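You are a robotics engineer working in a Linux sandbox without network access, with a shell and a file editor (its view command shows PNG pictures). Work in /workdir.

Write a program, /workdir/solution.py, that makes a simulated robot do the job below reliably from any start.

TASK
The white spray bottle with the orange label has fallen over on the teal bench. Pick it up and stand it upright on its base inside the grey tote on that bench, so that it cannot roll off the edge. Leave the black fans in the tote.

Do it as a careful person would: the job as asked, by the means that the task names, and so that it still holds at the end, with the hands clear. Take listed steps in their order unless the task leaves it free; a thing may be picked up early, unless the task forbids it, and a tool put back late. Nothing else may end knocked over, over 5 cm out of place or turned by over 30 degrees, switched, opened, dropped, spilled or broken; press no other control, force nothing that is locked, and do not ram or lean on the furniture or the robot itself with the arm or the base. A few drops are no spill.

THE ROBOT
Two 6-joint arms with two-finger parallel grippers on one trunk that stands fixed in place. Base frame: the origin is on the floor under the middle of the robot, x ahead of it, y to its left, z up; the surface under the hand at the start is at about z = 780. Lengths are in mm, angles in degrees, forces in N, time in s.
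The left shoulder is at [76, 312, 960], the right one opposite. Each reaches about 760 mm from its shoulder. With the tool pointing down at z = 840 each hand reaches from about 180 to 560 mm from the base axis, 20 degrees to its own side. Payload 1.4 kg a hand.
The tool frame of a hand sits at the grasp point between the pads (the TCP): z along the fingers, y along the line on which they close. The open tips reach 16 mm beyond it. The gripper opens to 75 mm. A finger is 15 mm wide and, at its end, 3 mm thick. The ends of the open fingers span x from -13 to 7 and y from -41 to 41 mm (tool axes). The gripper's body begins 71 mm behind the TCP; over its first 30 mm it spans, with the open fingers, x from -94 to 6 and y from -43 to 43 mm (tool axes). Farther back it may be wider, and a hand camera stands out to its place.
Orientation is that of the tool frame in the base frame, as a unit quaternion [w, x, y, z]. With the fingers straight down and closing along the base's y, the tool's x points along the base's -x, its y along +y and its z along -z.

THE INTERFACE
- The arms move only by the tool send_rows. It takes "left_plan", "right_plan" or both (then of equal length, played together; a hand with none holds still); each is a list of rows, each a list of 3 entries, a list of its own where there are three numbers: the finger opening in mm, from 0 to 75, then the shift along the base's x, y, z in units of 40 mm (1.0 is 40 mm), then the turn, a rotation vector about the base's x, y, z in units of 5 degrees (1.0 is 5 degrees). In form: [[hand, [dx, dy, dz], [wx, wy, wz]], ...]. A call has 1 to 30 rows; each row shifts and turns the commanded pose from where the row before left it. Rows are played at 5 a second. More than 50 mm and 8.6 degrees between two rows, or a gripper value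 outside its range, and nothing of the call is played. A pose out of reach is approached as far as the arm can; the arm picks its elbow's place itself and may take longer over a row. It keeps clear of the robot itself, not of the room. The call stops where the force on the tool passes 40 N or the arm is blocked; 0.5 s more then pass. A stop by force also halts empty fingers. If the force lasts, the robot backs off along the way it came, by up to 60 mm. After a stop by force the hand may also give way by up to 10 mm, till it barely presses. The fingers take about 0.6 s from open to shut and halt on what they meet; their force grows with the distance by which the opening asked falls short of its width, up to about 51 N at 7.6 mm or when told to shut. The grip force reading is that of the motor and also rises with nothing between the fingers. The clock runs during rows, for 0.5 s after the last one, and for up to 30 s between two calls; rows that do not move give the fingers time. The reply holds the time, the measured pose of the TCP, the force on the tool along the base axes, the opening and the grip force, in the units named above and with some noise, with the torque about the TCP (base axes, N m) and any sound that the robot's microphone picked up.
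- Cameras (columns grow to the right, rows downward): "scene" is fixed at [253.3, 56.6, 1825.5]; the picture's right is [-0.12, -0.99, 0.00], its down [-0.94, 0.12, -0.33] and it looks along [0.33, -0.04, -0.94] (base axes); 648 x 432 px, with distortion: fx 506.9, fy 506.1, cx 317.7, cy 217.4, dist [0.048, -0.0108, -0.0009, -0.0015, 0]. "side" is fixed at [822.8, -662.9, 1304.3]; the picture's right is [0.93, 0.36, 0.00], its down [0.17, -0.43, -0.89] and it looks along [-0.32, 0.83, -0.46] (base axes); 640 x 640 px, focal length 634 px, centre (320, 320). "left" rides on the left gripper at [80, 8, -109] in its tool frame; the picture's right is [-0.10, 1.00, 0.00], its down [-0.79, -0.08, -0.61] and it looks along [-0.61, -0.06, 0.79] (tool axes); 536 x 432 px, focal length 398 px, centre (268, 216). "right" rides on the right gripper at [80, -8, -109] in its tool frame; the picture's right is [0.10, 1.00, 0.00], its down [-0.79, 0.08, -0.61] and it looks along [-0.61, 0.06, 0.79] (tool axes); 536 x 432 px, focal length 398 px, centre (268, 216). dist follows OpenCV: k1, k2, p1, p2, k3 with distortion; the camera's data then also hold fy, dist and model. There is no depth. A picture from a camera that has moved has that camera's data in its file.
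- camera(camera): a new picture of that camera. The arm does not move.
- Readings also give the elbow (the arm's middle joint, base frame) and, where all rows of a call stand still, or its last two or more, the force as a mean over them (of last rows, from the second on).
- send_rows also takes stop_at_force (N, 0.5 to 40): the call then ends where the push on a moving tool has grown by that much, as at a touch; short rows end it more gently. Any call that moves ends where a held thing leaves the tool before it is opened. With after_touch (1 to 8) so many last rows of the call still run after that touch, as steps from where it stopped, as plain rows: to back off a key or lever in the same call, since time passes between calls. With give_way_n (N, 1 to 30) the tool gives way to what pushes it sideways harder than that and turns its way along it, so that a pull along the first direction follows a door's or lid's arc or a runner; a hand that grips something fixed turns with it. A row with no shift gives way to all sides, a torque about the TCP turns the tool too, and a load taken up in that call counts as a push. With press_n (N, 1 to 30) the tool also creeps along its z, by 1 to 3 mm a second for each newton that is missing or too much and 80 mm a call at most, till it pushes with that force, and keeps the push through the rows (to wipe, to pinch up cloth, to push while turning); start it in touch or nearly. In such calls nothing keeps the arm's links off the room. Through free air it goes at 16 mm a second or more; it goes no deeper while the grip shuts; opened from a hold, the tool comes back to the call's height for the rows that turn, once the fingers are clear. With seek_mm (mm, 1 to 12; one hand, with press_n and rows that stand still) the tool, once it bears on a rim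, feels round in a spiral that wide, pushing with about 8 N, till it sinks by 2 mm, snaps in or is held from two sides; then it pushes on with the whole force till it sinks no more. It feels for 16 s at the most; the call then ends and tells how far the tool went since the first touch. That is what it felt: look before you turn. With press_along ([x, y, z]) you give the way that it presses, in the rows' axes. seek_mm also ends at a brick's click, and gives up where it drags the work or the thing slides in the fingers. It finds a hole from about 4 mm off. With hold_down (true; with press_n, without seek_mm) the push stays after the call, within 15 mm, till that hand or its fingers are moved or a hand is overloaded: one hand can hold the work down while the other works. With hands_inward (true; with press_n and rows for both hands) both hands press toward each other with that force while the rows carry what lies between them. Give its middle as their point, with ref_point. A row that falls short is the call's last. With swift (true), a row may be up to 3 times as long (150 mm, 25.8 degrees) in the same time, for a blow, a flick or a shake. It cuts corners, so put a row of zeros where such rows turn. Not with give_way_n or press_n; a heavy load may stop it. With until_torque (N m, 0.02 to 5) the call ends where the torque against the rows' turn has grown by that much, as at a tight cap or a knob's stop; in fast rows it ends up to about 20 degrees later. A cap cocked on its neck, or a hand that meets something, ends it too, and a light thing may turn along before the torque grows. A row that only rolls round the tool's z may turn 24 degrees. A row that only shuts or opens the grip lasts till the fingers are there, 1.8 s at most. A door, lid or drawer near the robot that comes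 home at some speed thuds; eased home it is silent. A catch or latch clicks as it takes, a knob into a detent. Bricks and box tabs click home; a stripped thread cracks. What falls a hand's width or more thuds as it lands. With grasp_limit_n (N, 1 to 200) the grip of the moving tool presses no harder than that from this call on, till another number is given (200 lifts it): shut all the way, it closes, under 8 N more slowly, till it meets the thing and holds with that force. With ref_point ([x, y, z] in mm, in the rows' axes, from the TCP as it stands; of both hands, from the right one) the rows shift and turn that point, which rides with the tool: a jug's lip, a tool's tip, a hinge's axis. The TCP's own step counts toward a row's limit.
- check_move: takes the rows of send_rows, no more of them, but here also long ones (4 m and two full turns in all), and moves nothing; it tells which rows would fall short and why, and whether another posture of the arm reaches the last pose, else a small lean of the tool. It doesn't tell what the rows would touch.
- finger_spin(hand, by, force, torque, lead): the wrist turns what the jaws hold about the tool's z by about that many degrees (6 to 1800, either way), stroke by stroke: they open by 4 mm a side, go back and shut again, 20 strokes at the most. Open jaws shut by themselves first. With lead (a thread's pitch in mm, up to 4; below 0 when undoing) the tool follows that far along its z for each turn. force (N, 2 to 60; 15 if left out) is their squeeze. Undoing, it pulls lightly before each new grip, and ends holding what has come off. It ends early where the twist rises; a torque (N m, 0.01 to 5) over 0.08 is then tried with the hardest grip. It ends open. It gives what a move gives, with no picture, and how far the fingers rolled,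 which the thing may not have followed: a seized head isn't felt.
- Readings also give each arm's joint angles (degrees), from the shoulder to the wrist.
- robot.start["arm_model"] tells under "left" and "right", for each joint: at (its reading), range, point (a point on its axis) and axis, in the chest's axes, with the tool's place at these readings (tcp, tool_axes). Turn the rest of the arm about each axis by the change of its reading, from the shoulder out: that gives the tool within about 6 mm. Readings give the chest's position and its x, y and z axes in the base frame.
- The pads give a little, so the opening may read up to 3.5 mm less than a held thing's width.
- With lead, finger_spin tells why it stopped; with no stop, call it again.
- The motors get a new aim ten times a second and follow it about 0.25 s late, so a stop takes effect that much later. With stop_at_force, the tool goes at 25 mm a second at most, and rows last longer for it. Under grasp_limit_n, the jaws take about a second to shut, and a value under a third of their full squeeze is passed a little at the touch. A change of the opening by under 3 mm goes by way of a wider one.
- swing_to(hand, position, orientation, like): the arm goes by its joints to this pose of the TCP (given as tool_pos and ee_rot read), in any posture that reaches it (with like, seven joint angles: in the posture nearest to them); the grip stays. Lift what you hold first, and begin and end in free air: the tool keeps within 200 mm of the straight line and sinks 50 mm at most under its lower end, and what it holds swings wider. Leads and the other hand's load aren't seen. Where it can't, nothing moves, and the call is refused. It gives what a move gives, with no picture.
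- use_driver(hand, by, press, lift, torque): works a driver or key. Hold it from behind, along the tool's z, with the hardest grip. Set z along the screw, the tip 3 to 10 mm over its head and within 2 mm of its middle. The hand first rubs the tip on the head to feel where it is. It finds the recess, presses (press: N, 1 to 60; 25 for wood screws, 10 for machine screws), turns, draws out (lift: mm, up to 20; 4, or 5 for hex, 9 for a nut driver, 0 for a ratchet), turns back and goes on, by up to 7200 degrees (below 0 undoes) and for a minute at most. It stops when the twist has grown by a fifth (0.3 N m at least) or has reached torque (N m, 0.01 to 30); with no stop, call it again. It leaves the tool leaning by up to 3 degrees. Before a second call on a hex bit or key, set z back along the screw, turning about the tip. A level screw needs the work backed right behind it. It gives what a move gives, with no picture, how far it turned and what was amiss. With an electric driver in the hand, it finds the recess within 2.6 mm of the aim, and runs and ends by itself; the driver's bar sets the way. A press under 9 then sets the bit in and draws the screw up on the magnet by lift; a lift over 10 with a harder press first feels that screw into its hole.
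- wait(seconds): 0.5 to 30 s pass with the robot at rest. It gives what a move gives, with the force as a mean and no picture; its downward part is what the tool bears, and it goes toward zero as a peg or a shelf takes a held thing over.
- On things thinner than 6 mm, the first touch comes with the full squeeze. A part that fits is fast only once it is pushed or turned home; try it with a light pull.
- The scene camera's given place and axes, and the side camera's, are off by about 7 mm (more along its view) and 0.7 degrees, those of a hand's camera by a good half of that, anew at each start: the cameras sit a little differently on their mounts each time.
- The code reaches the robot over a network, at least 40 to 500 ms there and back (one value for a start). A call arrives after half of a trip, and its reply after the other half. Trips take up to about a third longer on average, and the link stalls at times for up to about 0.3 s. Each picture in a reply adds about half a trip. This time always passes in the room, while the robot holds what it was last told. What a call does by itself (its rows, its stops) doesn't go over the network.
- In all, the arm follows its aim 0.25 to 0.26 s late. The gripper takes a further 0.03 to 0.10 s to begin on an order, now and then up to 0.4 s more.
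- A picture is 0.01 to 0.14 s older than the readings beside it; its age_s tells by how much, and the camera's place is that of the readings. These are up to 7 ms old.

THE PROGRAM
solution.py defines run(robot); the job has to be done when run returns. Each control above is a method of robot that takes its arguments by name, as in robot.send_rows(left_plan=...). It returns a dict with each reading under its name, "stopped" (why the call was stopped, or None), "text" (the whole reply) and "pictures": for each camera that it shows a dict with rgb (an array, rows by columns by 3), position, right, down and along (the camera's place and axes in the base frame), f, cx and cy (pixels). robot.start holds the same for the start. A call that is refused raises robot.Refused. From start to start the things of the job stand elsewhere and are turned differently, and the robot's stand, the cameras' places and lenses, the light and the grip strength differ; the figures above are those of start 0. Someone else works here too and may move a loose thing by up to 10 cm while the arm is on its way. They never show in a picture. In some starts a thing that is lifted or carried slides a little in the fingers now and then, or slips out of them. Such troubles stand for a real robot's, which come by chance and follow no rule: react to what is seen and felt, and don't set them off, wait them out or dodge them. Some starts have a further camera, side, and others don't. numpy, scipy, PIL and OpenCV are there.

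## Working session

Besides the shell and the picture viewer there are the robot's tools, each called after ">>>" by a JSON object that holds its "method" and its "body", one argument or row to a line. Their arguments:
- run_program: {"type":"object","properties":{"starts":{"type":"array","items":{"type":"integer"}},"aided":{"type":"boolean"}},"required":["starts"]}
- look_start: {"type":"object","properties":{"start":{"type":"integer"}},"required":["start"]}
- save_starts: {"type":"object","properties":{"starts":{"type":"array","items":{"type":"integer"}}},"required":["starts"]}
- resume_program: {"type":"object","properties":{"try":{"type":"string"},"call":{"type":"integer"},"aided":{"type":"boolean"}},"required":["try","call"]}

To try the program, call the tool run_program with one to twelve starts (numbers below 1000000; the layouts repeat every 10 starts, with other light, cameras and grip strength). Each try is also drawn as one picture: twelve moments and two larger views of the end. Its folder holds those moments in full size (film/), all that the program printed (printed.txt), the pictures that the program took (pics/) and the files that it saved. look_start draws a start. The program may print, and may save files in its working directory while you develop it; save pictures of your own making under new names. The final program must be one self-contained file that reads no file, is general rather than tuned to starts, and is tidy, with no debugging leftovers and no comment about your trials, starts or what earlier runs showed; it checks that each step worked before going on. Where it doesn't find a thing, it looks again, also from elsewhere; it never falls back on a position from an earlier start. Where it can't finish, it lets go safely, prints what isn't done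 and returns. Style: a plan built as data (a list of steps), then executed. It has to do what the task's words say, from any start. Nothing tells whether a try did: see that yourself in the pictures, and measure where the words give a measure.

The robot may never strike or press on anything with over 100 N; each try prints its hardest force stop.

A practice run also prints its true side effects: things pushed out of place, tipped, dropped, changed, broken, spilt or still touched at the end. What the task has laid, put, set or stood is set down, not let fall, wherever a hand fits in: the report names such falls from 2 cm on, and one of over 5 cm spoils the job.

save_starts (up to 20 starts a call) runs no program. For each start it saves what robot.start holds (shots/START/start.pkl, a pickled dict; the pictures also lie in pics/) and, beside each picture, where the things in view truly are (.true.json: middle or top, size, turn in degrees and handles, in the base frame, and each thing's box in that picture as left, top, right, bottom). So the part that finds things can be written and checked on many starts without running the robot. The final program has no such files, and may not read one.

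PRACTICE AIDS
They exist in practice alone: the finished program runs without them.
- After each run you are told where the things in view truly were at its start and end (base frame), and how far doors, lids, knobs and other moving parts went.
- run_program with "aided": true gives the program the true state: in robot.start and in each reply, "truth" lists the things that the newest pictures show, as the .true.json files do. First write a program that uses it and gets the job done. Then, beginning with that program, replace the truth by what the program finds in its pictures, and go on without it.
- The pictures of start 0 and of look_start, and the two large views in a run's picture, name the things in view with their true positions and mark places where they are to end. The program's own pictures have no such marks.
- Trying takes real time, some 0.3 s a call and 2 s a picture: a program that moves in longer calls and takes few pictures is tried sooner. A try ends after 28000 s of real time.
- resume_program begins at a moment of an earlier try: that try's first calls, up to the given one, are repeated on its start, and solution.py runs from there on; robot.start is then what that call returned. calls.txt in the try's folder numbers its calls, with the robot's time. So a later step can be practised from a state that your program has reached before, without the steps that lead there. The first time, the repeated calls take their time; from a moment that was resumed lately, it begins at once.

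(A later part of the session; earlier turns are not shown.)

```bash
cd /workdir; ls; wc -l src/*.py; cat src/20_things.py
```

```text
dev
pics
runs
shots
solution.py
solution_run042.py
src
src_v1
src_v2
src_v3
src_v4
src_v5
src_v6
start0
  132 src/10_geom.py
  160 src/20_things.py
  102 src/30_chain.py
  314 src/40_vision.py
  404 src/50_planning.py
  160 src/60_arm.py
  494 src/70_job.py
 1766 total
# ---------------------------------------------------------------- the bottle
# Its frame: origin in the middle of the base, z up through the neck, the
# nozzle toward -x, the front label toward -y.

WHITE, ORANGE = 1, 2
WEIGHT = 8.0
BALANCE = np.array([0.0, 0.0, 85.0])
NECK = np.array([0.0, 0.0, 198.0])
MIDDLE = np.array([0.0, 0.0, 135.0])
SECTIONS = [  # z, half width along x, half width along y
    (0, 47, 25), (5, 52, 28.4), (12, 52.5, 29), (98, 52, 29), (110, 49.7, 27.5),
    (120, 45.3, 25.3), (135, 37.5, 21), (150, 29.5, 19.7), (165, 21.5, 20),
    (180, 14, 14.4), (186, 14, 14), (209, 13.6, 13.5)]
SQUARENESS = 2.7


def bottle_solids():
    """The bottle as convex pieces with their colours, the belly first."""
    rings = [ring(z, a, b, np.interp(z, [120, 180], [SQUARENESS, 2])) for z, a, b in SECTIONS]
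    body = [np.vstack(rings[i:j + 1]) for i, j in ((0, 5), (5, 6), (6, 8), (8, 9), (9, 11))]
    head = [slab(outline, 11.8, 1.5) for outline in (
        [(-44.5, 249), (-43.5, 270), (22, 267), (31, 259.5), (14, 237), (-10.5, 238)],
        [(10.5, 237.5), (21, 267), (31, 259.5), (39, 229.5), (33.5, 225.5)])]
    collar = [drum(16.1, 208.5, 226), drum(10.7, 226, 238)]
    nozzle = [slab([(-58.5, 252), (-58.5, 266.5), (-44.5, 266.5), (-44.5, 252)], 7.5, 1)]
    trigger = [slab(outline, 6.6, 1) for outline in (
        [(-40.5, 246.5), (-32, 244.5), (-40, 222), (-47, 221)],
        [(-39.5, 222), (-47, 222), (-43.5, 201.5), (-39, 201)])]
    return ([(piece, WHITE) for piece in body + head]
            + [(piece, ORANGE) for piece in collar + nozzle + trigger])


def label_strips():
    """The orange parts of both labels as flat strips, with their normals."""
    strips = []
    for side, x0, x1, z0, z1 in ((-1, -47.5, 47.5, 13, 98), (1, -44.5, 44.5, 79, 86),
                                 (1, -44.5, -41, 17, 79), (1, 41, 44.5, 17, 79)):
        xs = np.linspace(x0, x1, int((x1 - x0) / 15) + 2)
        ys = side * 29 * (1 - np.abs(xs / 52) ** SQUARENESS) ** (1 / SQUARENESS)
        for a, b in itertools.pairwise(zip(xs, ys)):
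            normal = side * np.array([a[1] - b[1], b[0] - a[0], 0])
            strips.append((np.array([(*end, z) for end in (a, b) for z in (z0, z1)]), normal))
    return strips


class BottleModel:
    """The bottle's shape, for drawing it and for keeping clear of it."""

    CELL, CORNER = 2.0, np.array([-110.0, -80.0, -50.0])

    def __init__(self):
        solids, strips = bottle_solids(), label_strips()
        self.solids = [piece for piece, _ in solids]
        pieces = self.solids + [piece for piece, _ in strips]
        self.corners = np.vstack(pieces)
        self.starts = np.cumsum([0] + [len(piece) for piece in pieces])
        self.colour = np.array([0] + [c for _, c in solids] + [ORANGE] * len(strips), np.uint8)
        self.centres = np.array([piece.mean(0) for piece in pieces])
        self.normals = np.array([normal for _, normal in strips])
        self.points = np.vstack([ring(*section, SQUARENESS, 12) for section in
                                 SECTIONS[::2] + [(40, 52, 29), (70, 52, 29), (98, 52, 29)]]
                                + [cloud(self.solids[5:], 25)[::4]])
        self.field = self._distance_field()

    def _distance_field(self):
        grid = np.indices((110, 80, 185)).transpose(1, 2, 3, 0) * self.CELL + self.CORNER
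        free = np.ones(grid.shape[:3], bool)
        for solid in self.solids:
            low, high = ((f(solid, 0) - self.CORNER) // self.CELL for f in (np.min, np.max))
            part = tuple(slice(int(a), int(b) + 2) for a, b in zip(low, high))
            planes = faces(solid)
            free[part] &= (grid[part] @ planes[:, :3].T + planes[:, 3]).max(-1) > 0.5
        outside, inside = (ndimage.distance_transform_edt(m, self.CELL) for m in (free, ~free))
        return (outside - inside).astype(np.float32)

    def distance(self, bottle, points):
        """How far points are from the bottle at this pose; below 0 inside it."""
        cells = (apply(inv(bottle), points) - self.CORNER) / self.CELL
        nearest = np.clip(np.round(cells), 0, np.array(self.field.shape) - 1).astype(int)
        return self.field[tuple(np.moveaxis(nearest, -1, 0))] + self.CELL * np.maximum(
            norm(cells - nearest) - 1, 0) * 0.5

    def lowest(self, bottle):
        return apply(bottle, self.corners)[..., 2].min(-1)

    def back_to_front(self, eye):
        """The pieces that an eye (in the bottle's frame) may see, in painting order."""
        count = len(self.solids)
        depth = norm(self.centres - eye)
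        depth[count:] = depth[0] - 0.01
        facing = ((eye - self.centres[count:]) * self.normals).sum(1) > 0
        shown = np.concatenate([np.ones(count, bool), facing])
        return [i for i in np.argsort(-depth) if shown[i]]


BOTTLE = BottleModel()

# ------------------------------------------------------------ bench and tote
# The tote's frame: origin under its middle at z = 0, y along its length.

BENCH, TOTE_FLOOR, RIM = 780.0, 784.0, 900.0
TOTE_OUTER, TOTE_INNER = np.array([150.0, 200.0]), np.array([134.0, 184.0])
RIM_WIDTH = 12.0
FAN_RADIUS, FAN_TOP = 47.0, 802.0
STAND = box((-60, 178), (-425, 425), (830, 895))


def beyond(a, b):
    """Signed distance from a shape, given those along two directions square to each other."""
    return np.sqrt(np.maximum(a, 0) ** 2 + np.maximum(b, 0) ** 2) + np.minimum(np.maximum(a, b), 0)


def outside_box(points, half):
    """Signed distance from a box or rectangle round the origin."""
    overs = [np.abs(points[..., i]) - extent for i, extent in enumerate(half)]
    return reduce(beyond, overs)


@dataclass
class Room:
    """What stands on the bench besides the bottle."""
    tote: np.ndarray
    fans: np.ndarray

    def moved(self, move):
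        """The room after a move of the tote, which takes the fans along."""
        return Room(move @ self.tote, self.fans @ move[:2, :2].T + move[:2, 3])

    def in_tote(self, points):
        """How far inside the tote's walls points are, seen from above."""
        return -outside_box(apply(inv(self.tote), points)[..., :2], TOTE_INNER)

    def floor_under(self, point):
        return TOTE_FLOOR if self.in_tote(point) > 0 else BENCH

    def distance(self, points):
        """How far points are from the tote's walls, the fans and the robot's stand."""
        flat = apply(inv(self.tote), points)[..., :2]
        wall = np.maximum(outside_box(flat, TOTE_OUTER), -outside_box(flat, TOTE_INNER))
        gap = beyond(wall, points[..., 2] - RIM)
        for fan in self.fans:
            across = norm(points[..., :2] - fan) - FAN_RADIUS
            gap = np.minimum(gap, beyond(across, points[..., 2] - FAN_TOP))
        return np.minimum(gap, outside_box(points - STAND.mean(0), np.ptp(STAND, axis=0) / 2))

    def headroom(self, points):
        """The same, with the bench counted in."""
        return np.minimum(self.distance(points), points[..., 2] - BENCH)

    def gap_to(self, bottles):
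        """How far the bottle is from all that, at each of some poses."""
        return self.distance(apply(bottles, BOTTLE.points)).min(-1)

    def walls(self):
        (x0, y0), (x1, y1) = TOTE_OUTER - RIM_WIDTH, TOTE_OUTER
        spans = [((s * x0, s * x1), (-y1, y1)) for s in (-1, 1)]
        spans += [((-x1, x1), (s * y0, s * y1)) for s in (-1, 1)]
        return [apply(self.tote, box(xs, ys, (BENCH, RIM))) for xs, ys in spans]
```

```bash
cd /workdir; cat src/50_planning.py
```

```text
# ------------------------------------------------------------------ planning

STANDOFF = 110.0  # how far from the grasp the hand's straight approach begins
JUST_OFF = 25.0  # how high the bottle is lifted at first
ANGLES = np.arange(40, 321, 2.5)
TIPPING_SEATS = (253, 249)  # heights on the bottle's head at which the pads swivel clear of its collar
CARRYING_SEATS = (247, 249)  # lower ones, which leave it more way to slide
HIGHEST_SEAT = 257.0  # held any nearer its top, the bottle is not carried off
MOST_SAG = 9.2  # how far a joint may yield to the bottle's weight
MOST_LAG = 10.5  # a joint that ends a call much farther off its aim counts as blocked
WALL_OPENING = 58.0
WALL_PINCH = np.array([-58, TOTE_OUTER[1] - 8, RIM - 17])  # where the tote's left wall is pinched
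SWING = 480.0  # how far from a pulled wall the point lies about which the tote turns
OVERTRAVEL = 18.0  # how much farther the soft arm is sent than the tote is to be pushed
DRAW_COST = 1.0  # for drawing the tote nearer and pushing it back afterwards
DRAGS = ((0, 1), (35, 0.4), (70, 0.4), (75, 0.75), (105, 0.4))  # how far, and in what part of the way up
TUCKED = (-10.0, 80.0, 70.0, 90.0, 0.0)  # all joints but the first, with the hand high and near


@dataclass(eq=False)
class Pinch:
    """A place for the pads. They close along the y of `seat`, a pose in the
    bottle's frame, and the hand can be set at any angle about that line:
    90 or 270 is square to the bottle, 180 from over its head."""
    seat: np.ndarray
    width: float
    opening: float
    pad: tuple  # where the seat lies in the tool frame
    cost: float

    def grasp(self, angle, back=0.0):
        """The tool's pose in the bottle's frame, at the grasp or some way back from it."""
        way = turn(Y, np.clip(angle, 90, 270))
        return self.seat @ way @ shift(z=-back) @ inv(way) @ turn(Y, angle) @ inv(shift(*self.pad))

    def lookout(self, angle):
        """The tool's pose for the first look, from which its camera sees the seat."""
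        short = np.clip(angle, 90, 270) - angle
        return self.grasp(angle + 0.45 * short) @ shift(z=-STANDOFF - 1.5 * np.abs(short))

    @cached_property
    def leeway(self):
        """For each of ANGLES, the room that the bottle leaves to the hand."""
        def gap(solids, spacing, backs, slips=(0,)):
            points = cloud(solids, spacing)
            return np.min([BOTTLE.distance(shift(z=slip), apply(self.grasp(ANGLES, back), points)).min(-1)
                           for back in backs for slip in slips], 0)

        body = gap(PALM[:1] + camera_solids(1) + camera_solids(-1), 12, (0, 40))
        fingers = gap(finger_solids(self.opening), 9, (0, 20, 45))
        pads = gap(finger_solids(self.width + 5), 6, (0,), (0, 4) if self.seat[2, 3] > 240 else (0,))
        return np.where((pads > 0) & (fingers > 0), np.minimum(body, fingers + 8), -np.inf)


def all_pinches(heights):
    """The pads go on the head's flat sides, else round the neck; they would slide off the taper under it."""
    head = [Pinch(shift(-2, 0, z) @ turn(Z, azimuth), 24, OPEN, (-5, 0, 4), cost)
            for z, cost in zip(heights, (0.0, 0.15)) for azimuth in (0, 180)]
    neck = [Pinch(shift(*NECK) @ turn(Z, azimuth), 29, 50, (0, 0, 2), 0.6) for azimuth in range(0, 360, 15)]
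    return head + neck


def taper_pinches():
    """The pads go on the taper, which will do for pushing the bottle toward its base."""
    return [Pinch(shift(z=160) @ turn(Z, azimuth), 54, OPEN, (0, 0, 2), 0.4) for azimuth in range(0, 360, 30)]


def level_ones(pinches, bottle):
    return [pinch for pinch in pinches if abs((bottle @ pinch.seat)[2, 1]) < 0.27]


@dataclass
class Way:
    """A way to move the bottle: its poses, and the hand's angle on it at each."""
    cost: float = np.inf
    chain: Chain = None
    pinch: Pinch = None
    bottles: np.ndarray = None
    angles: np.ndarray = None


def risk(gap):
    """The cost of passing something this closely; the models are a little oversize."""
    return np.where(gap > -4, np.exp(-np.maximum(gap, -4) / 10), np.inf)


def reach_leeway(slack):
    return np.where(slack > 0, slack + 4, -np.inf)


def arm_leeway(chain, tools, gap, room):
    """For tool poses, the lesser of the arm's slack and its distance from the room."""
    q, slack = chain.solve(tools)
    leeway, reached = reach_leeway(slack), slack > 0
    leeway[reached] = np.minimum(leeway[reached], room.headroom(chain.points(q[reached], gap)).min(-1))
    return leeway


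def borne(height):
    """The weight that the arm is to bear when the bottle's base is this far off the bench."""
    return WEIGHT * np.interp(height, [0, JUST_OFF], [0.6, 1])


def load_leeway(chain, bottles, grasp):
    """For poses of the hanging bottle, the lesser of the arm's slack and the strain it has to spare."""
    q, slack = chain.solve(bottles @ grasp)
    leeway, reached = reach_leeway(slack - 8), slack > 8
    sag = chain.sag(q[reached], apply(inv(grasp), BALANCE)) * borne(bottles[reached, 2, 3:] - BENCH)
    to_block = MOST_LAG - np.abs(sag + chain.bias)  # a block is only likely, so passing this counts less
    spare = np.minimum(MOST_SAG - np.abs(sag), np.maximum(to_block, to_block / 25)).min(-1)
    leeway[reached] = np.minimum(leeway[reached], 20 * spare)
    return leeway


def approach_leeway(chain, pinch, angles, bottle, room):
    """The same for the straight way of the open hand to or from a grasp."""
    grasps = [pinch.grasp(angles, back) for back in np.linspace(0, STANDOFF, 5)[:-1]] + [pinch.lookout(angles)]
    return arm_leeway(chain, bottle @ np.array(grasps), pinch.opening, room).min(0)


def stays_clear(bottles, room):
    """Whether the bottle's way keeps off the room, apart from where it began."""
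    gaps = room.gap_to(bottles)
    return gaps.min() > min(gaps[0], 10) - 3


def tote_spots(room):
    """Upright poses on the tote's floor, and the cost of each."""
    x, y, yaw = box(*(np.arange(-r, r + 1, 8) for r in TOTE_INNER - 38), range(0, 360, 15)).T
    spots = room.tote @ shift(x, y, TOTE_FLOOR) @ turn(Z, yaw)
    gaps = room.distance(apply(spots, ring(12, 52.5, 29, SQUARENESS, 16))).min(-1)
    return spots[gaps > 8], (3 * risk(gaps) + (x ** 2 + y ** 2) / 250 ** 2)[gaps > 8]


def is_bare(view, points):
    """For each group of points on the bench, whether a picture shows nothing unknown there."""
    return sample((1 - view.teal) * view.unblocked(), view.project(points)).mean(-1) < 0.1


def bench_spots(room, view):
    """Upright poses in front of the robot where a picture shows the bench to be bare."""
    x, y, yaw = box((400, 480), (-140, 0, 140), (-25, 0, 25)).T
    spots = shift(x, y, BENCH) @ turn(Z, yaw)
    round_it = np.vstack([ring(0, radius, radius) for radius in (25, 50, 75)])
    return spots[is_bare(view, apply(spots, round_it)) & (room.gap_to(spots) > 30)]


def at_level(bottle, z):
    return shift(z=z - bottle[2, 3]) @ bottle


def hovering(chain, spots, level, lean):
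    """The bottle over some spots, its head leaning toward the shoulder to spare the arm's reach."""
    heading = bearing(spots[:, :3, 3] - chain.foot)
    leaning = turn(Z, heading) @ turn(Y, -lean) @ turn(Z, bearing(spots[:, :3, 0]) - heading)
    return shift(spots[:, 0, 3], spots[:, 1, 3], level) @ leaning


def carry_stations(chain, bottle, over, spot):
    """Sets of poses for the bottle: at the start, just off the bench, lifted, over the spot and
    on it. It may be twisted first, as a hand that points sideways strains the wrist less."""
    def aside(pose):
        return bearing(pose[:3, 0]) - bearing(pose[:3, 3] - chain.foot)

    for twist in (0, wrap(aside(spot) - aside(bottle))):
        twisted = bottle @ turn(Z, twist)
        levels = max(bottle[2, 3], BENCH + JUST_OFF), over[2, 3]
        yield np.array([bottle, *(at_level(twisted, level) for level in levels), over, spot])


def plan_carry(chain, pinch, angle, grasp, bottle, spots, costs, room):
    """The best way to one of some spots with a given grasp, the tool's pose in the bottle's frame."""
    best = Way()
    spin = np.abs(wrap(bearing(spots[:, :3, 0]) - bearing(bottle[:3, 0])))
    costs = costs + spin / 600 + norm(spots[:, :3, 3] - bottle[:3, 3]) / 3000
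    reach = load_leeway(chain, spots, grasp)
    spots, costs, reach = spots[reach > 0], costs[reach > 0], reach[reach > 0]
    crossing = (room.in_tote(spots[:, :3, 3]) > 0) != (room.in_tote(bottle[:3, 3]) > 0)
    for level, lean, extra in ((TOTE_FLOOR + 45, 0, np.where(crossing, np.inf, 0)), (RIM + 40, 0, 0.02),
                               (RIM + 43, 6, 0.06), (RIM + 45, 10, 0.15), (RIM + 40, 14, 0.45)):
        overs, fixed = hovering(chain, spots, level, lean), costs + extra
        hopes = fixed + risk(np.minimum(reach, load_leeway(chain, overs, grasp)))
        for i in np.argsort(hopes)[:60:5]:
            if hopes[i] >= best.cost:
                break
            leaving = approach_leeway(chain, pinch, angle, spots[i], room)
            for stations in carry_stations(chain, bottle, overs[i], spots[i]):
                bottles = np.concatenate([between(*leg, 5) for leg in itertools.pairwise(stations)])
                cost = fixed[i] + risk(min(arm_leeway(chain, bottles @ grasp, pinch.width, room).min(),
                                           load_leeway(chain, bottles, grasp).min(), leaving))
                if cost < best.cost and stays_clear(np.concatenate([bottle[None], bottles]), room):
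                    best = Way(cost, chain, pinch, stations, np.full(len(stations), angle))
    return best


def plan_transfer(chains, pinches, bottle, spots, costs, room):
    """The best way to take the standing bottle to one of some spots."""
    options = [(pinch.cost + risk(leeway) + abs(angle - 110) / 400, pinch, angle)
               for pinch in pinches for angle, leeway in zip(ANGLES[::4], pinch.leeway[::4])]
    best, least = Way(), costs.min(initial=np.inf)
    for (cost, pinch, angle), chain in itertools.product(sorted(options, key=lambda o: o[0]), chains):
        if cost + least >= best.cost:
            break
        cost += risk(approach_leeway(chain, pinch, angle, bottle, room))
        if cost + least < best.cost:
            way = plan_carry(chain, pinch, angle, pinch.grasp(angle), bottle, spots, costs + cost, room)
            best = way if way.cost < best.cost else best
    return best


def raising(bottle, room, drag, spin, count=16):
    """The bottle's poses as it is tipped up about the edge of its base, drawn a
    little toward its head and swung round the vertical."""
    rim = apply(bottle, ring(0, 50, 27, SQUARENESS))
    edge = rim[rim[:, 2] < rim[:, 2].min() + 2].mean(0)
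    ahead = bottle[:2, 2] / max(norm(bottle[:2, 2]), 1e-6)
    parts = np.linspace(0, 1, count)
    bottles = np.array([shift(*ahead * drag[0] * min(1, part / drag[1]))
                        @ turned(turned(bottle, righting(bottle) * part, edge), UP * spin * part, edge)
                        for part in parts])
    rise = room.floor_under(bottles[-1, :3, 3]) - BOTTLE.lowest(bottles)
    return shift(z=rise - rise[0] * (1 - parts)) @ bottles


def cheapest_columns(costs):
    """The cheapest way down a table's rows that drifts slowly across its columns."""
    jumps = np.abs(np.subtract.outer(*[np.arange(costs.shape[1])] * 2))
    toll = np.where(jumps <= 7, 0.0005 * jumps ** 2, np.inf)
    total, origins = costs[0], []
    for row in costs[1:]:
        origins.append((total + toll).argmin(1))
        total = (total + toll).min(1) + row
    columns = [total.argmin()]
    for origin in reversed(origins):
        columns.insert(0, origin[columns[0]])
    return total.min(), np.array(columns)


def plan_swivel(chain, pinch, bottles, room, limit):
    """The hand's best angle on the bottle at each of its poses, if that can cost under a limit."""
    def table(leeway):
        costs = (risk(leeway) + risk(pinch.leeway)) / 8
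        costs[0] += risk(pinch.leeway)
        return costs

    tools = bottles[:, None] @ pinch.grasp(ANGLES)
    leeway = reach_leeway(chain.solve(tools)[1])
    if cheapest_columns(table(leeway))[0] >= limit:
        return np.inf, None
    usable = np.isfinite(table(leeway))
    leeway[usable] = arm_leeway(chain, tools[usable], pinch.width, room)
    costs = table(leeway)
    for end in (0, -1):
        costs[end, usable[end]] += risk(approach_leeway(chain, pinch, ANGLES[usable[end]], bottles[end], room))
    cost, columns = cheapest_columns(costs)
    return cost, ANGLES[columns]


def plan_raise(chains, pinches, bottle, room):
    """The best way to stand a lying or leaning bottle up about where it is."""
    level, options = level_ones(pinches, bottle), []
    for drag, spin in itertools.product(DRAGS, range(-120, 121, 30)):
        bottles = raising(bottle, room, drag, spin)
        if stays_clear(bottles, room):
            cost = drag[0] * drag[1] / 160 + abs(spin) / 100 + 2 * risk(room.gap_to(bottles[-1]) / 1.5)
            options += [(cost + pinch.cost + abs((bottle @ pinch.seat)[2, 1]), pinch, bottles) for pinch in level]
    best = Way()
    for (cost, pinch, bottles), chain in itertools.product(sorted(options, key=lambda o: o[0]), chains):
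        if cost >= best.cost:
            break
        rest, angles = plan_swivel(chain, pinch, bottles, room, best.cost - cost)
        if cost + rest < best.cost:
            best = Way(cost + rest, chain, pinch, bottles, angles)
    return best


def plan_push(chains, tapers, bottles, room):
    """The best way to push a lying bottle through some poses, toward its base."""
    best, angles = Way(), ANGLES[::2]
    for pinch, chain in itertools.product(level_ones(tapers, bottles[0]), chains):
        leeway = np.minimum(*(approach_leeway(chain, pinch, angles, bottles[end], room) for end in (0, -1)))
        costs = pinch.cost + risk(leeway) + risk(pinch.leeway[::2])
        if costs.min() < best.cost:
            best = Way(costs.min(), chain, pinch, bottles, np.full(len(bottles), angles[costs.argmin()]))
    return best


def plan_on_bench(chains, pinches, tapers, bottle, room, view):
    """The best first move for a bottle that lies on the bench. It is raised, or, if there
    is little room for that where it lies, pushed along first."""
    best = plan_raise(chains, pinches, bottle, room)
    along = -bottle[:2, 2] / max(norm(bottle[:2, 2]), 1e-6)
    for length in (60, 100, 140):
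        bottles = shift(*np.outer(along, np.linspace(0, length, 6))) @ bottle
        ahead = apply(bottles[-1], box((-30, 0, 30), (-30, 0, 30), (-30, -10)))
        if best.cost < 1.5 or room.gap_to(bottles[1:]).min() < min(room.gap_to(bottle), 30):
            break
        way = plan_push(chains, tapers, bottles, room)
        if way.cost + 0.5 < best.cost and is_bare(view, ahead):
            way.cost += plan_raise(chains, pinches, bottles[-1], room).cost
            best = way if way.cost < best.cost else best
    return best


@dataclass
class Shove:
    """A way to slide the tote. The hand gets its bearings from the bottle in it."""
    cost: float = np.inf
    chain: Chain = None
    bottle: np.ndarray = None
    lookouts: np.ndarray = None  # the tool's poses for looking at the bottle, the best first
    holds: np.ndarray = None  # its poses on the way to the wall, in the tote's frame
    moves: np.ndarray = None  # the poses that the tote then goes through, in that frame as well
    pinched: bool = False


def hidden_share(eyes, bottle, room):
    """How much of the bottle's neck and head the tote's walls hide from each of some eyes."""
    points, eyes = apply(bottle, BOTTLE.points[BOTTLE.points[:, 2] > 160]), eyes[:, None]
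    part = np.clip((RIM - points[:, 2]) / np.maximum(eyes[..., 2] - points[:, 2], 1), 0, 1)
    return np.mean((part > 0) & (room.in_tote(points + part[..., None] * (eyes - points)) < 0), -1)


def plan_shove(chains, hold, away, moves, bottle, room):
    """The best way to slide the tote from a given hold on its wall, which is left along `away`."""
    def leeway(chain, tools):
        points = chain.points(chain.solve(tools)[0], WALL_OPENING)
        return np.minimum(arm_leeway(chain, tools, WALL_OPENING, room), BOTTLE.distance(bottle, points).min(-1))

    holds, neck = shift(*np.outer(away, (1, 0.6, 0.3, 0))) @ hold, apply(bottle, NECK)
    pitch, back = box((20, 30, 40, 55, 75, 90), (140, 180, 220, 260), [0]).T[:2]
    aims = turn(Y, 90 + pitch) @ shift(x=4.5 * np.maximum(pitch - 55, 0), z=-back)
    tolls = (back - 140) / 600 + np.interp(pitch, (40, 55, 90), (0, 0.3, 0.6))
    shoves = []
    for chain in chains:
        lookouts = shift(*neck) @ turn(Z, bearing(neck - chain.foot)) @ aims
        costs = tolls + risk(leeway(chain, lookouts) / 2) + 3 * hidden_share(apply(lookouts, LENS), bottle, room)
        lookouts = lookouts[np.argsort(costs)][np.sort(costs) <= costs.min() + 1]
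        slack = chain.solve(room.tote @ moves @ hold)[1]
        cost = costs.min() + risk(min(*leeway(chain, room.tote @ holds[:-1]), *reach_leeway(slack)))
        shoves.append(Shove(cost, chain, bottle, lookouts, holds, moves))
    return min(shoves, key=lambda shove: shove.cost)


def plan_pull(chains, side, moves, bottle, room):
    """The best way to slide the tote by a pinch on its left (1) or right (-1) wall."""
    hold = shift(*WALL_PINCH * (1, side, 1)) @ turn(Y, 120)
    return replace(plan_shove(chains, hold, (-20, 0, 80), moves, bottle, room), pinched=True)


def plan_in_tote(chains, pinches, bottle, room, view, draws=2):
    """The best first move for a bottle that lies or leans in the tote. It is raised, or, if it
    is far off, one end of the tote is drawn nearer, so that it swings about the other."""
    best = plan_raise(chains, pinches, bottle, room)
    if best.cost < 3 + DRAW_COST or not draws:
        return best
    front = box([-TOTE_OUTER[0] - 20], np.linspace(-1, 1, 20) * TOTE_OUTER[1], [BENCH])
    for side in (1, -1):
        pivot = shift(WALL_PINCH[0], side * (WALL_PINCH[1] - SWING))
        moves = pivot @ turn(Z, side * np.linspace(2, 16, 8)) @ inv(pivot)
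        shove = plan_pull(chains, side, moves, bottle, room)
        shove.cost += DRAW_COST
        if shove.cost + 2 < best.cost and is_bare(view, apply(room.tote @ moves, front)).all():
            move = room.tote @ moves[-1] @ inv(room.tote)
            shove.cost += plan_in_tote(chains, pinches, move @ bottle, room.moved(move), view, draws - 1).cost
            best = shove if shove.cost < best.cost else best
    return best


def plan_return(chains, bottle, room, home):
    """The next move that takes the tote back to its place; None if it has not far to go. Its near
    wall is pushed at the end that is farther off, and at last it is pulled sideways."""
    back = inv(room.tote) @ home
    ends = shift(-TOTE_OUTER[0] - 16, [-150, 150], RIM - 24)
    to_go = (back @ ends - ends)[:, 0, 3]
    shoves = []
    if to_go.max() > 28:
        end = ends[to_go.argmax()]
        moves = between(np.eye(4), shift(OVERTRAVEL, -end[1, 3] / 10) @ back, 7)
        for pitch in (14, 35, 55):
            hold = end @ turn(Y, 90 + pitch)
            shoves.append(plan_shove(chains, hold, -75 * hold[:3, 2], moves, bottle, room))
            shoves[-1].cost += pitch / 100
    elif norm(back[:2, 3]) > 36:
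        shoves = [plan_pull(chains, side, between(np.eye(4), back, 7), bottle, room) for side in (1, -1)]
    return min(shoves, key=lambda shove: shove.cost, default=None)


def plan_travel(chain, start, goal, gap, distance):
    """The roomiest of a few ways between two postures, as joint angles."""
    def vias(q):
        higher, slack = chain.solve(shift(z=120) @ chain.tool(q))
        tucked = np.array([q[0], *TUCKED])
        return [[], [tucked]] + ([[higher], [higher, tucked]] if slack > 5 else [])

    def cost(way):
        legs = [np.linspace(a, b, int(np.abs(b - a).max() / 3) + 2) for a, b in itertools.pairwise(way)]
        gaps = distance(chain.points(np.concatenate(legs), gap)).min(-1)
        return np.sum(np.exp(-gaps / 20) + 0.004 + 100 * (gaps < min(gaps[0], gaps[-1], 20) - 3))

    return min((np.array([start, *first, *last[::-1], goal])
                for first, last in itertools.product(vias(start), vias(goal))), key=cost)
```

```bash
cd /workdir; cat src/70_job.py
```

```text
# ------------------------------------------------------------------- the job

ROUNDS = 18
IDLE_ROUNDS = 3  # so many in a row may fail before a move is even begun
UPRIGHT = 7.0  # the bottle counts as standing up to this tilt
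RELAY_COST = 0.6  # for standing the bottle on the bench on its way, to take it anew
PARKED = (-35.0, *TUCKED)
LOOKOUTS = [  # the posture of both arms, and whether their cameras look as well
    (PARKED, False), ((-75.0, *TUCKED), False),
    ((10.0, -25.0, 85.0, 85.0, 90.0, 0.0), True), ((-25.0, -25.0, 85.0, 85.0, 90.0, 0.0), True)]


def settled(view, bottle, room):
    """A bottle at rest, moved along the line of sight onto what it rests on,
    and put exactly upright if it nearly is."""
    floor = room.floor_under(bottle[:3, 3])
    if abs(BOTTLE.lowest(bottle) - floor) < 40:
        bottle = fit_bottle([view], bottle, floor=floor, first=6)[0]
    if tilt(bottle) < UPRIGHT and abs(bottle[2, 3] - floor) < 40:
        bottle = at_level(turned(bottle, righting(bottle), apply(bottle, MIDDLE)), floor)
    return bottle


class Job:
    """What is known of the bottle and the tote, and the steps that act on it."""

    def __init__(self, robot):
        self.robot = robot
        self.arms = {hand: Arm(robot, hand) for hand in SIDES}
        self.chains = [arm.chain for arm in self.arms.values()]
        self.fixed = [camera for camera in ("scene", "side") if camera in robot.start["pictures"]]
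        self.offsets = {}  # how far each fixed camera is seen to be from its given place
        self.tipping, self.carrying = all_pinches(TIPPING_SEATS), all_pinches(CARRYING_SEATS)
        self.tapers = taper_pinches()
        self.room = self.bottle = None
        self.overview = self.chart = None  # the camera in which the tote was found, and that view
        self.relays = None  # places on the bench where the bottle may be stood, with their costs
        self.shove = self.home = None  # the tote's move in progress, and its pose before the first
        self.misses = 0  # how often such a move has failed since the tote last slid
        self.way = self.arm = self.angle = None  # the move in progress, its arm, its angle on the bottle
        self.clear_sight = False  # whether the hand's camera last showed the bottle beyond doubt

    # --- looking

    def view(self, camera):
        picture = self.robot.camera(camera=camera)["pictures"][camera]
        if camera in self.fixed:
            correction = shift(*self.offsets[camera])
            blockers = [solid for arm in self.arms.values() for solid in arm.chain.solids(arm.q, arm.gap)]
        else:
            arm = self.arms[camera]
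            correction = arm.tool @ inv(arm.read_pose)
            blockers = [apply(arm.tool, solid) for solid in finger_solids(arm.gap)]
        return View(picture, correction, blockers)

    def look_for_both(self, cameras):
        """Finds the tote and the bottle anew; tells whether both were seen."""
        self.offsets = {camera: np.zeros(3) for camera in self.fixed}
        room = bottle = None
        for camera in cameras:
            view = self.view(camera)
            tote = None if room else find_tote(view, tote_guesses(view))
            if tote is not None:
                self.overview, self.chart, room = camera, view, Room(tote, [])
            view.block(room.walls() if room else [])
            if bottle is None:
                bottle, witness = find_bottle(view), view
            if tote is not None:
                room.fans = find_fans(view, room, bottle)
            if room and bottle is not None:
                self.room, self.bottle = room, settled(witness, bottle, room)
                return True
        self.room, self.bottle = room or self.room, bottle
        return False

    def survey(self):
        if self.room is None:
            self.look_for_both(self.fixed)
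        for posture, with_hands in LOOKOUTS:
            for arm in self.arms.values():
                self.travel(arm, np.array(posture))
                arm.skew[:] = 0
            if self.look_for_both([*self.fixed, *(self.arms if with_hands else ())]):
                return
        raise Setback("the bottle and the tote were not both found")

    @property
    def seat(self):
        return NECK if self.shove else self.way.pinch.seat[:3, 3]

    def sight(self, span, loose):
        """The bottle's pose as the working hand's camera shows it."""
        bottle, share = refind_bottle(self.view(self.arm.hand), self.bottle, self.seat, span, loose)
        if share < 0.35:
            raise Setback("the hand's camera does not show the bottle where it should be")
        self.clear_sight = share > 0.78
        return bottle

    def align_hand(self, seen, actual):
        """Learns the wrist's skew from how the bottle, truly turned like `actual`, appears to the
        hand's camera. Places the bottle by that, and tells how far its seat then is from `actual`."""
        tool = self.arm.tool
        self.arm.align(rotvec(actual @ inv(seen)))
        self.bottle = self.arm.tool @ inv(tool) @ seen
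        return apply(self.bottle, self.seat) - apply(actual, self.seat)

    def move_camera(self, camera, step):
        """Takes a camera to be off by this much more, and with it what it has shown."""
        if camera in self.fixed:
            self.offsets[camera] = self.offsets[camera] + step
        if camera == self.overview:
            self.room = self.room.moved(shift(*step[:2]))

    def track_tote(self, view):
        """Follows the tote and the fans to where a new picture shows them."""
        view.blockers += [apply(self.bottle, solid) for solid in BOTTLE.solids]
        tote = find_tote(view, [self.room.tote])
        tote = find_tote(view, tote_guesses(view)) if tote is None else tote
        if tote is None:
            return
        self.room = self.room.moved(tote @ inv(self.room.tote))
        for fan in find_fans(view, self.room, None, least=0.35):
            if norm(self.room.fans - fan).min(initial=np.inf) > 20:
                self.room.fans = np.vstack([self.room.fans, fan])

    def observe(self):
        """Measures the held bottle's tilt, and the tote's place beside it, from outside."""
        views = [self.view(camera) for camera in self.fixed]
        for view in views:
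            view.block(self.room.walls())
        bottle, drifts = fit_bottle(views, self.bottle, self.seat, loose=(1, 4), drift=10, first=16)
        sure = [agreement(view, shift(*-drift) @ bottle) > 0.5 for view, drift in zip(views, drifts)]
        step = np.zeros(3)
        if any(sure) and self.clear_sight:
            step = self.align_hand(self.bottle, bottle)
        elif any(sure):
            self.bottle = bottle
        for camera, view, drift in zip(self.fixed, views, drifts * np.array(sure)[:, None] + step):
            self.move_camera(camera, drift)
            if camera == self.overview:
                view.eye = view.eye + drift
                self.track_tote(view)

    def check_unmoved(self):
        if self.overview not in self.fixed:
            return
        view, tote = self.view(self.overview), self.room.tote
        view.block(self.room.walls())
        if len(outline(view, self.bottle)[0]) > 60:
            bottle = fit_bottle([view], self.bottle, loose=(6, 3), first=8)[0]
            moved = apply(bottle, MIDDLE) - apply(self.bottle, MIDDLE)
            if agreement(view, bottle) < 0.45 or norm(moved[:2]) > 8:
                raise Setback("the bottle is no longer where it was")
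        self.track_tote(view)
        if norm((self.room.tote - tote)[:2, 3]) > 15:
            raise Setback("the tote is no longer where it was")

    # --- moving the empty hand

    def distance(self, points):
        """How far points are from everything; what is not yet found may stand anywhere."""
        if self.room is None or self.bottle is None:
            return points[..., 2] - BENCH - 270
        return np.minimum(self.room.headroom(points), BOTTLE.distance(self.bottle, points))

    def travel(self, arm, posture):
        if np.abs(arm.q - posture).max() > 4:
            arm.follow(plan_travel(arm.chain, arm.q, posture, arm.opening, self.distance)[1:], BRISK)
        if np.abs(arm.q - posture).max() > 8:
            raise Setback(f"the {arm.hand} arm did not get where it was sent")
        arm.in_step = True

    def go_to(self, tool, opening):
        if opening != self.arm.opening:
            self.arm.fingers(opening)
        self.travel(self.arm, self.arm.chain.solve(tool)[0])

    def grasp_poses(self, *backs):
        return self.bottle @ np.array([self.way.pinch.grasp(self.angle, back) for back in backs])

    def locate(self, span, loose):
        """Places the untouched bottle, and the room with it, by the hand's camera."""
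        step = self.align_hand(self.sight(span, loose), self.bottle)
        if norm(step) > span + 12:
            raise Setback("the bottle has moved")
        for camera in {self.overview, *self.fixed}:
            self.move_camera(camera, step)

    def close_in(self):
        """Brings the pads to their seat in stages, guided by the hand's camera."""
        self.arm.through(self.grasp_poses(80, 65, 50), GENTLE)
        self.locate(12, 3)
        self.arm.through(self.grasp_poses(40, 20, 0), GENTLE)
        for tolerance in (2.5, 4, 7, 10):
            self.locate(8, 3)
            goal, = self.grasp_poses(0)
            if norm((goal - self.arm.tool)[:3, 3]) < tolerance:
                return
            self.arm.settle(goal, 2)
        raise Setback("the pads do not get to their seat")

    def withdraw(self):
        """Takes the open hand back from the bottle, and upward where that has more room."""
        tool, pinch = self.arm.tool, self.way.pinch
        bottle = tool @ inv(pinch.grasp(self.angle))
        ways = [between(tool, shift(z=rise) @ bottle @ pinch.grasp(self.angle, STANDOFF), 8)
                for rise in (25, 0, 60, 120)]

        def cost(way):
            beside = BOTTLE.distance(bottle, self.arm.chain.points(self.arm.chain.solve(way)[0], self.arm.opening))
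            leeway = arm_leeway(self.arm.chain, way, self.arm.opening, self.room)
            return np.minimum(risk(leeway), 5).sum() + np.minimum(risk(beside.min(-1) + 8), 5).sum()

        self.arm.through(ways[np.argmin([cost(way) + i / 4 for i, way in enumerate(ways)])], GENTLE)

    # --- moving the bottle

    def pinch(self, force):
        self.arm.fingers(0, force)
        if not self.way.pinch.width * 0.6 < self.arm.gap < self.way.pinch.width + 7:
            raise Setback(f"the fingers shut on {self.arm.gap:.0f} mm, not on their seat")
        self.bottle = self.sight(8, 3)

    @property
    def grasp(self):
        return inv(self.bottle) @ self.arm.tool

    def move_bottle(self, goals, pace, weights, within=np.inf):
        """Moves the held bottle through some poses, and sees how it then sits in the fingers."""
        grasp = self.grasp
        self.arm.load_place = apply(inv(grasp), BALANCE)
        try:
            self.arm.through(goals @ grasp, pace, weights)
            self.arm.settle(goals[-1] @ grasp, within, np.ravel(weights)[-1])
        finally:
            self.bottle = self.arm.tool @ inv(grasp)
        self.bottle = self.sight(10, 3)

    def bring(self, goal, within):
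        self.move_bottle(between(self.bottle, goal, 8), GENTLE, WEIGHT, within)

    def lift(self):
        """Takes the bottle's weight while twisting it on the spot, and lifts it to the carrying level."""
        start, _, lifted = self.way.bottles[:3]
        twisted = turned(self.bottle, rotvec(lifted @ inv(start)), self.bottle[:3, 3])
        goals = np.array([self.bottle, *between(self.bottle, shift(z=JUST_OFF) @ twisted, 8)])
        self.move_bottle(goals, GENTLE, borne(np.linspace(0, JUST_OFF, len(goals))), within=10)
        self.bring(at_level(twisted, lifted[2, 3]), within=10)
        self.observe()

    def check_grip(self):
        if apply(self.grasp, self.way.pinch.pad)[2] > HIGHEST_SEAT:
            raise Setback("the bottle is sliding out of the fingers")

    def spots(self):
        """Where the bottle may be stood next, and the cost of each place."""
        return [np.concatenate(pair) for pair in zip(tote_spots(self.room), self.relays)]

    def choose_spot(self):
        """Plans the rest of the way anew from what is known by now."""
        way = plan_carry(self.arm.chain, self.way.pinch, self.angle, self.grasp,
                         self.bottle, *self.spots(), self.room)
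        if way.chain is None:
            raise Setback("no free spot can be reached with this grasp")
        self.way = way
        if norm(apply(way.bottles[2], BOTTLE.corners) - apply(self.bottle, BOTTLE.corners)).max() > 20:
            self.bring(way.bottles[2], within=10)

    def carry_over(self):
        """Brings the bottle over its spot, or as near as the wrist can hold it still,
        and follows the tote if that is seen elsewhere."""
        for tolerance in (8, 10, 12, 15, 20):
            tote, way = self.room.tote, np.array([self.bottle, *between(self.bottle, self.way.bottles[-2], 8)])
            halt = way[np.flatnonzero(self.arm.can_halt(way @ self.grasp)).max(initial=0)]
            self.bring(halt, within=6)
            self.observe()
            move = self.room.tote @ inv(tote)
            self.way.bottles[-2:] = move @ self.way.bottles[-2:]
            if norm((self.room.tote - tote)[:2, 3]) > 25 or self.room.gap_to(self.way.bottles[-1]) < 5:
                self.choose_spot()
            elif norm((move @ halt - self.bottle)[:2, 3]) < tolerance:
                return
        raise Setback("the bottle does not come to hang over its spot")

    def lower(self):
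        """Lowers the bottle till it is just over its spot, and then hands its weight to the floor.
        Where the wrist cannot hold it still that low, it goes on till the floor takes half of it."""
        over, spot = self.way.bottles[-2:]
        low = shift(z=32) @ spot
        way = [*between(self.bottle, over, 4), *between(over, low, 8)]
        if self.arm.can_halt(low @ self.grasp):
            self.move_bottle(np.array(way), GENTLE, WEIGHT, within=5)
        else:
            self.move_bottle(np.array([*way, spot, spot]), GENTLE, [WEIGHT] * (len(way) + 1) + [WEIGHT / 2])
        self.move_bottle(shift(z=[-2, -2]) @ spot, SLOW, [self.arm.load, 0])

    def push(self):
        move = (self.way.bottles[-1] - self.way.bottles[0])[:3, 3]
        self.move_bottle(between(self.bottle, shift(*move) @ self.bottle, 4), SLOW, 0.0)

    def tip_up(self):
        """Raises the bottle's head while its base stays down and it swivels between the pads."""
        pinch, planned = self.way.pinch, self.way.bottles
        bottles = shift(*apply(self.bottle, self.seat) - apply(planned[0], self.seat)) @ planned
        parts = np.linspace(0, 1, len(bottles))
        weights = WEIGHT * BALANCE[2] / self.seat[2] * np.clip(1.5 - 2 * parts, 0, 1)
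        self.arm.load_place = np.array(pinch.pad)
        self.arm.through((bottles @ pinch.grasp(self.way.angles))[1:], GENTLE, weights[1:])
        self.angle = self.way.angles[-1]
        self.bottle = self.arm.tool @ inv(pinch.grasp(self.angle))
        self.bottle = self.sight(20, 8)

    def steady(self):
        """Makes sure that the held bottle is upright, moving its head over its base if not. The arm
        bears no load by now and is too soft to hold one up, so the base rests on something."""
        for tolerance in (3, 3, 4, UPRIGHT):
            self.observe()
            base = self.bottle[:3, 3]
            if BOTTLE.lowest(self.bottle) > self.room.floor_under(base) + 35:
                raise Setback("the bottle has come to rest on something else")
            if tilt(self.bottle) < tolerance:
                return
            self.move_bottle(between(self.bottle, turned(self.bottle, righting(self.bottle), base), 4), SLOW, 0.0)
        raise Setback("the bottle does not come to stand on its base")

    def release(self):
        self.arm.fingers(self.way.pinch.opening)

    # --- moving the tote

    @property
    def tote_frame(self):
        """The tote's pose, at the height at which the hand's camera has seen the bottle in it."""
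        return shift(z=(self.bottle - self.shove.bottle)[2, 3]) @ self.room.tote

    def go_to_wall(self):
        self.go_to(self.tote_frame @ self.shove.holds[0], WALL_OPENING)

    def meet_wall(self):
        tools = self.tote_frame @ self.shove.holds[1:]
        self.arm.through(tools, GENTLE)
        if self.shove.pinched:
            self.arm.settle(tools[-1], 4)
            self.arm.fingers(0)
            if not 8 < self.arm.gap < 22:
                raise Setback(f"the fingers shut on {self.arm.gap:.0f} mm, not on the tote's wall")

    def slide_tote(self, seen_at):
        self.home, self.misses = seen_at if self.home is None else self.home, 0
        self.arm.through(self.tote_frame @ self.shove.moves @ self.shove.holds[-1], CREEP)
        move = self.room.tote @ self.shove.moves[-1] @ inv(self.room.tote)
        self.room, self.bottle = self.room.moved(move), move @ self.bottle

    def leave_wall(self):
        self.arm.fingers(WALL_OPENING)
        self.arm.through(self.arm.tool @ inv(self.shove.holds[-1]) @ self.shove.holds[-2::-1], GENTLE)

    # --- ending a move that went wrong

    def put_back(self):
        """Takes a bottle that is still held, and does not as good as stand, back the way it came."""
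        base = self.bottle[:3, 3]
        stands = tilt(self.bottle) < UPRIGHT and base[2] < self.room.floor_under(base) + 35
        if self.arm.holds and not stands:
            path, weights = map(np.array, zip(*self.arm.trail[::-1]))
            self.arm.follow(path, GENTLE, weights)
            self.angle = self.way.angles[0]
        if self.arm.holds:
            self.bottle = self.arm.tool @ inv(self.way.pinch.grasp(self.angle))

    def put_down(self):
        """Lowers a bottle that still hangs in the fingers onto whatever is under it."""
        if self.arm.holds and self.arm.load > 0:
            bottle = self.arm.tool @ inv(self.way.pinch.grasp(self.angle))
            goal = shift(z=BENCH - BOTTLE.lowest(bottle)) @ self.arm.tool
            self.arm.through(np.array([goal, goal]), SLOW, [self.arm.load, 0])

    def back_off(self):
        self.arm.pause()  # fingers that have lost the bottle need a moment to show it
        if self.arm.holds and self.arm.load > 0:
            self.arm.chain.bias = np.clip(self.arm.skew, -4, 4)
        if self.shove:
            self.misses += 1
            actions = [self.leave_wall]
        else:
            self.way.pinch.cost += 0.25
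            near = self.arm.opening == 0 or norm(apply(self.bottle, self.seat) - self.arm.tool[:3, 3]) < 90
            actions = [self.put_back, self.put_down, self.release, self.withdraw] if near else []
        for action in actions:
            try:
                action()
            except Setback as setback:
                print(f"While backing off: {setback}")

    # --- the plan

    def bottle_is_placed(self):
        return (tilt(self.bottle) < UPRIGHT and self.room.in_tote(self.bottle[:3, 3]) > 15
                and self.room.gap_to(self.bottle) > -10)

    def choose_transfer(self):
        """A standing bottle goes to the tote, or to a place on the bench from which that is much easier."""
        places = bench_spots(self.room, self.chart)
        self.relays = places[:0], np.zeros(0)
        way = plan_transfer(self.chains, self.carrying, self.bottle, *self.spots(), self.room)
        if way.cost > 1.5 + RELAY_COST:
            onward = [plan_transfer(self.chains, self.carrying, place, *self.spots(), self.room).cost
                      for place in places]
            self.relays = places, RELAY_COST + np.array(onward)
            way = plan_transfer(self.chains, self.carrying, self.bottle, *self.spots(), self.room)
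        return way

    def choose_move(self):
        """The way to move the bottle or the shove for the tote, whichever is to come next."""
        if self.bottle_is_placed():
            return None if self.home is None else plan_return(self.chains, self.bottle, self.room, self.home)
        if tilt(self.bottle) < UPRIGHT:
            return self.choose_transfer()
        if self.room.in_tote(apply(self.bottle, BALANCE)) > 0:
            return plan_in_tote(self.chains, self.tipping, self.bottle, self.room, self.chart)
        return plan_on_bench(self.chains, self.tipping, self.tapers, self.bottle, self.room, self.chart)

    def steps_for_tote(self):
        lookout = self.shove.lookouts[self.misses % len(self.shove.lookouts)]
        return [("go near the bottle", self.go_to, lookout, WALL_OPENING),
                ("check that nothing has moved", self.check_unmoved),
                ("look at the bottle closely", self.locate, 40, 5),
                ("go to the tote's wall", self.go_to_wall),
                ("check that nothing has moved", self.check_unmoved),
                ("take hold of the wall", self.meet_wall),
                ("slide the tote", self.slide_tote, self.room.tote),
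                ("leave the wall", self.leave_wall)]

    def steps_for_bottle(self):
        pinch = self.way.pinch
        approach = [("go near the bottle", self.go_to, self.bottle @ pinch.lookout(self.angle), pinch.opening),
                    ("check that nothing has moved", self.check_unmoved),
                    ("look at the bottle closely", self.locate, 40, 5),
                    ("close in on it", self.close_in)]
        push = [("pinch it lightly", self.pinch, LIGHT_GRIP),
                ("push it to where there is more room", self.push)]
        stand_up = [("pinch it lightly", self.pinch, LIGHT_GRIP),
                    ("tip it up", self.tip_up),
                    ("check that it stands", self.steady)]
        carry = [("pinch it firmly", self.pinch, FULL_GRIP),
                 ("lift it", self.lift),
                 ("check the grip", self.check_grip),
                 ("choose its spot", self.choose_spot),
                 ("carry it over the spot", self.carry_over),
                 ("lower it", self.lower),
                 ("check that it stands", self.steady)]
        leave = [("let go of it", self.release),
                 ("take the hand away", self.withdraw)]
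        return approach + (push if pinch in self.tapers else stand_up if pinch in self.tipping else carry) + leave

    def plan(self):
        """The next move as a list of steps (what each does, its method, its arguments); none if all is done."""
        move = self.choose_move()
        if move is None:
            return []
        if move.cost == np.inf:
            raise Setback("no arm has a clear way for the next move")
        self.arm = self.arms[move.chain.hand]
        if isinstance(move, Shove):
            self.shove = move
            return self.steps_for_tote()
        self.shove, self.way, self.angle = None, move, move.angles[0]
        return self.steps_for_bottle()


def run(robot):
    job, idle = Job(robot), 0
    for rounds_left in reversed(range(ROUNDS)):
        job.arm = None
        try:
            job.survey()
            steps = job.plan()
            if not steps:
                print("Done: the bottle stands upright in the tote.")
                return
            for what, action, *arguments in steps if rounds_left else []:
                print(f"Step: {what}")
                action(*arguments)
        except Setback as setback:
            print(f"Setback: {setback}")
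            if job.arm:
                job.back_off()
        idle = 0 if job.arm else idle + 1
        if idle == IDLE_ROUNDS:
            break
    if job.room and job.bottle is not None and job.bottle_is_placed():
        print("Not done: the bottle stands in the tote, but the tote is not back in its place.")
    else:
        print("Not done: the bottle was not seen to stand upright in the tote.")
```

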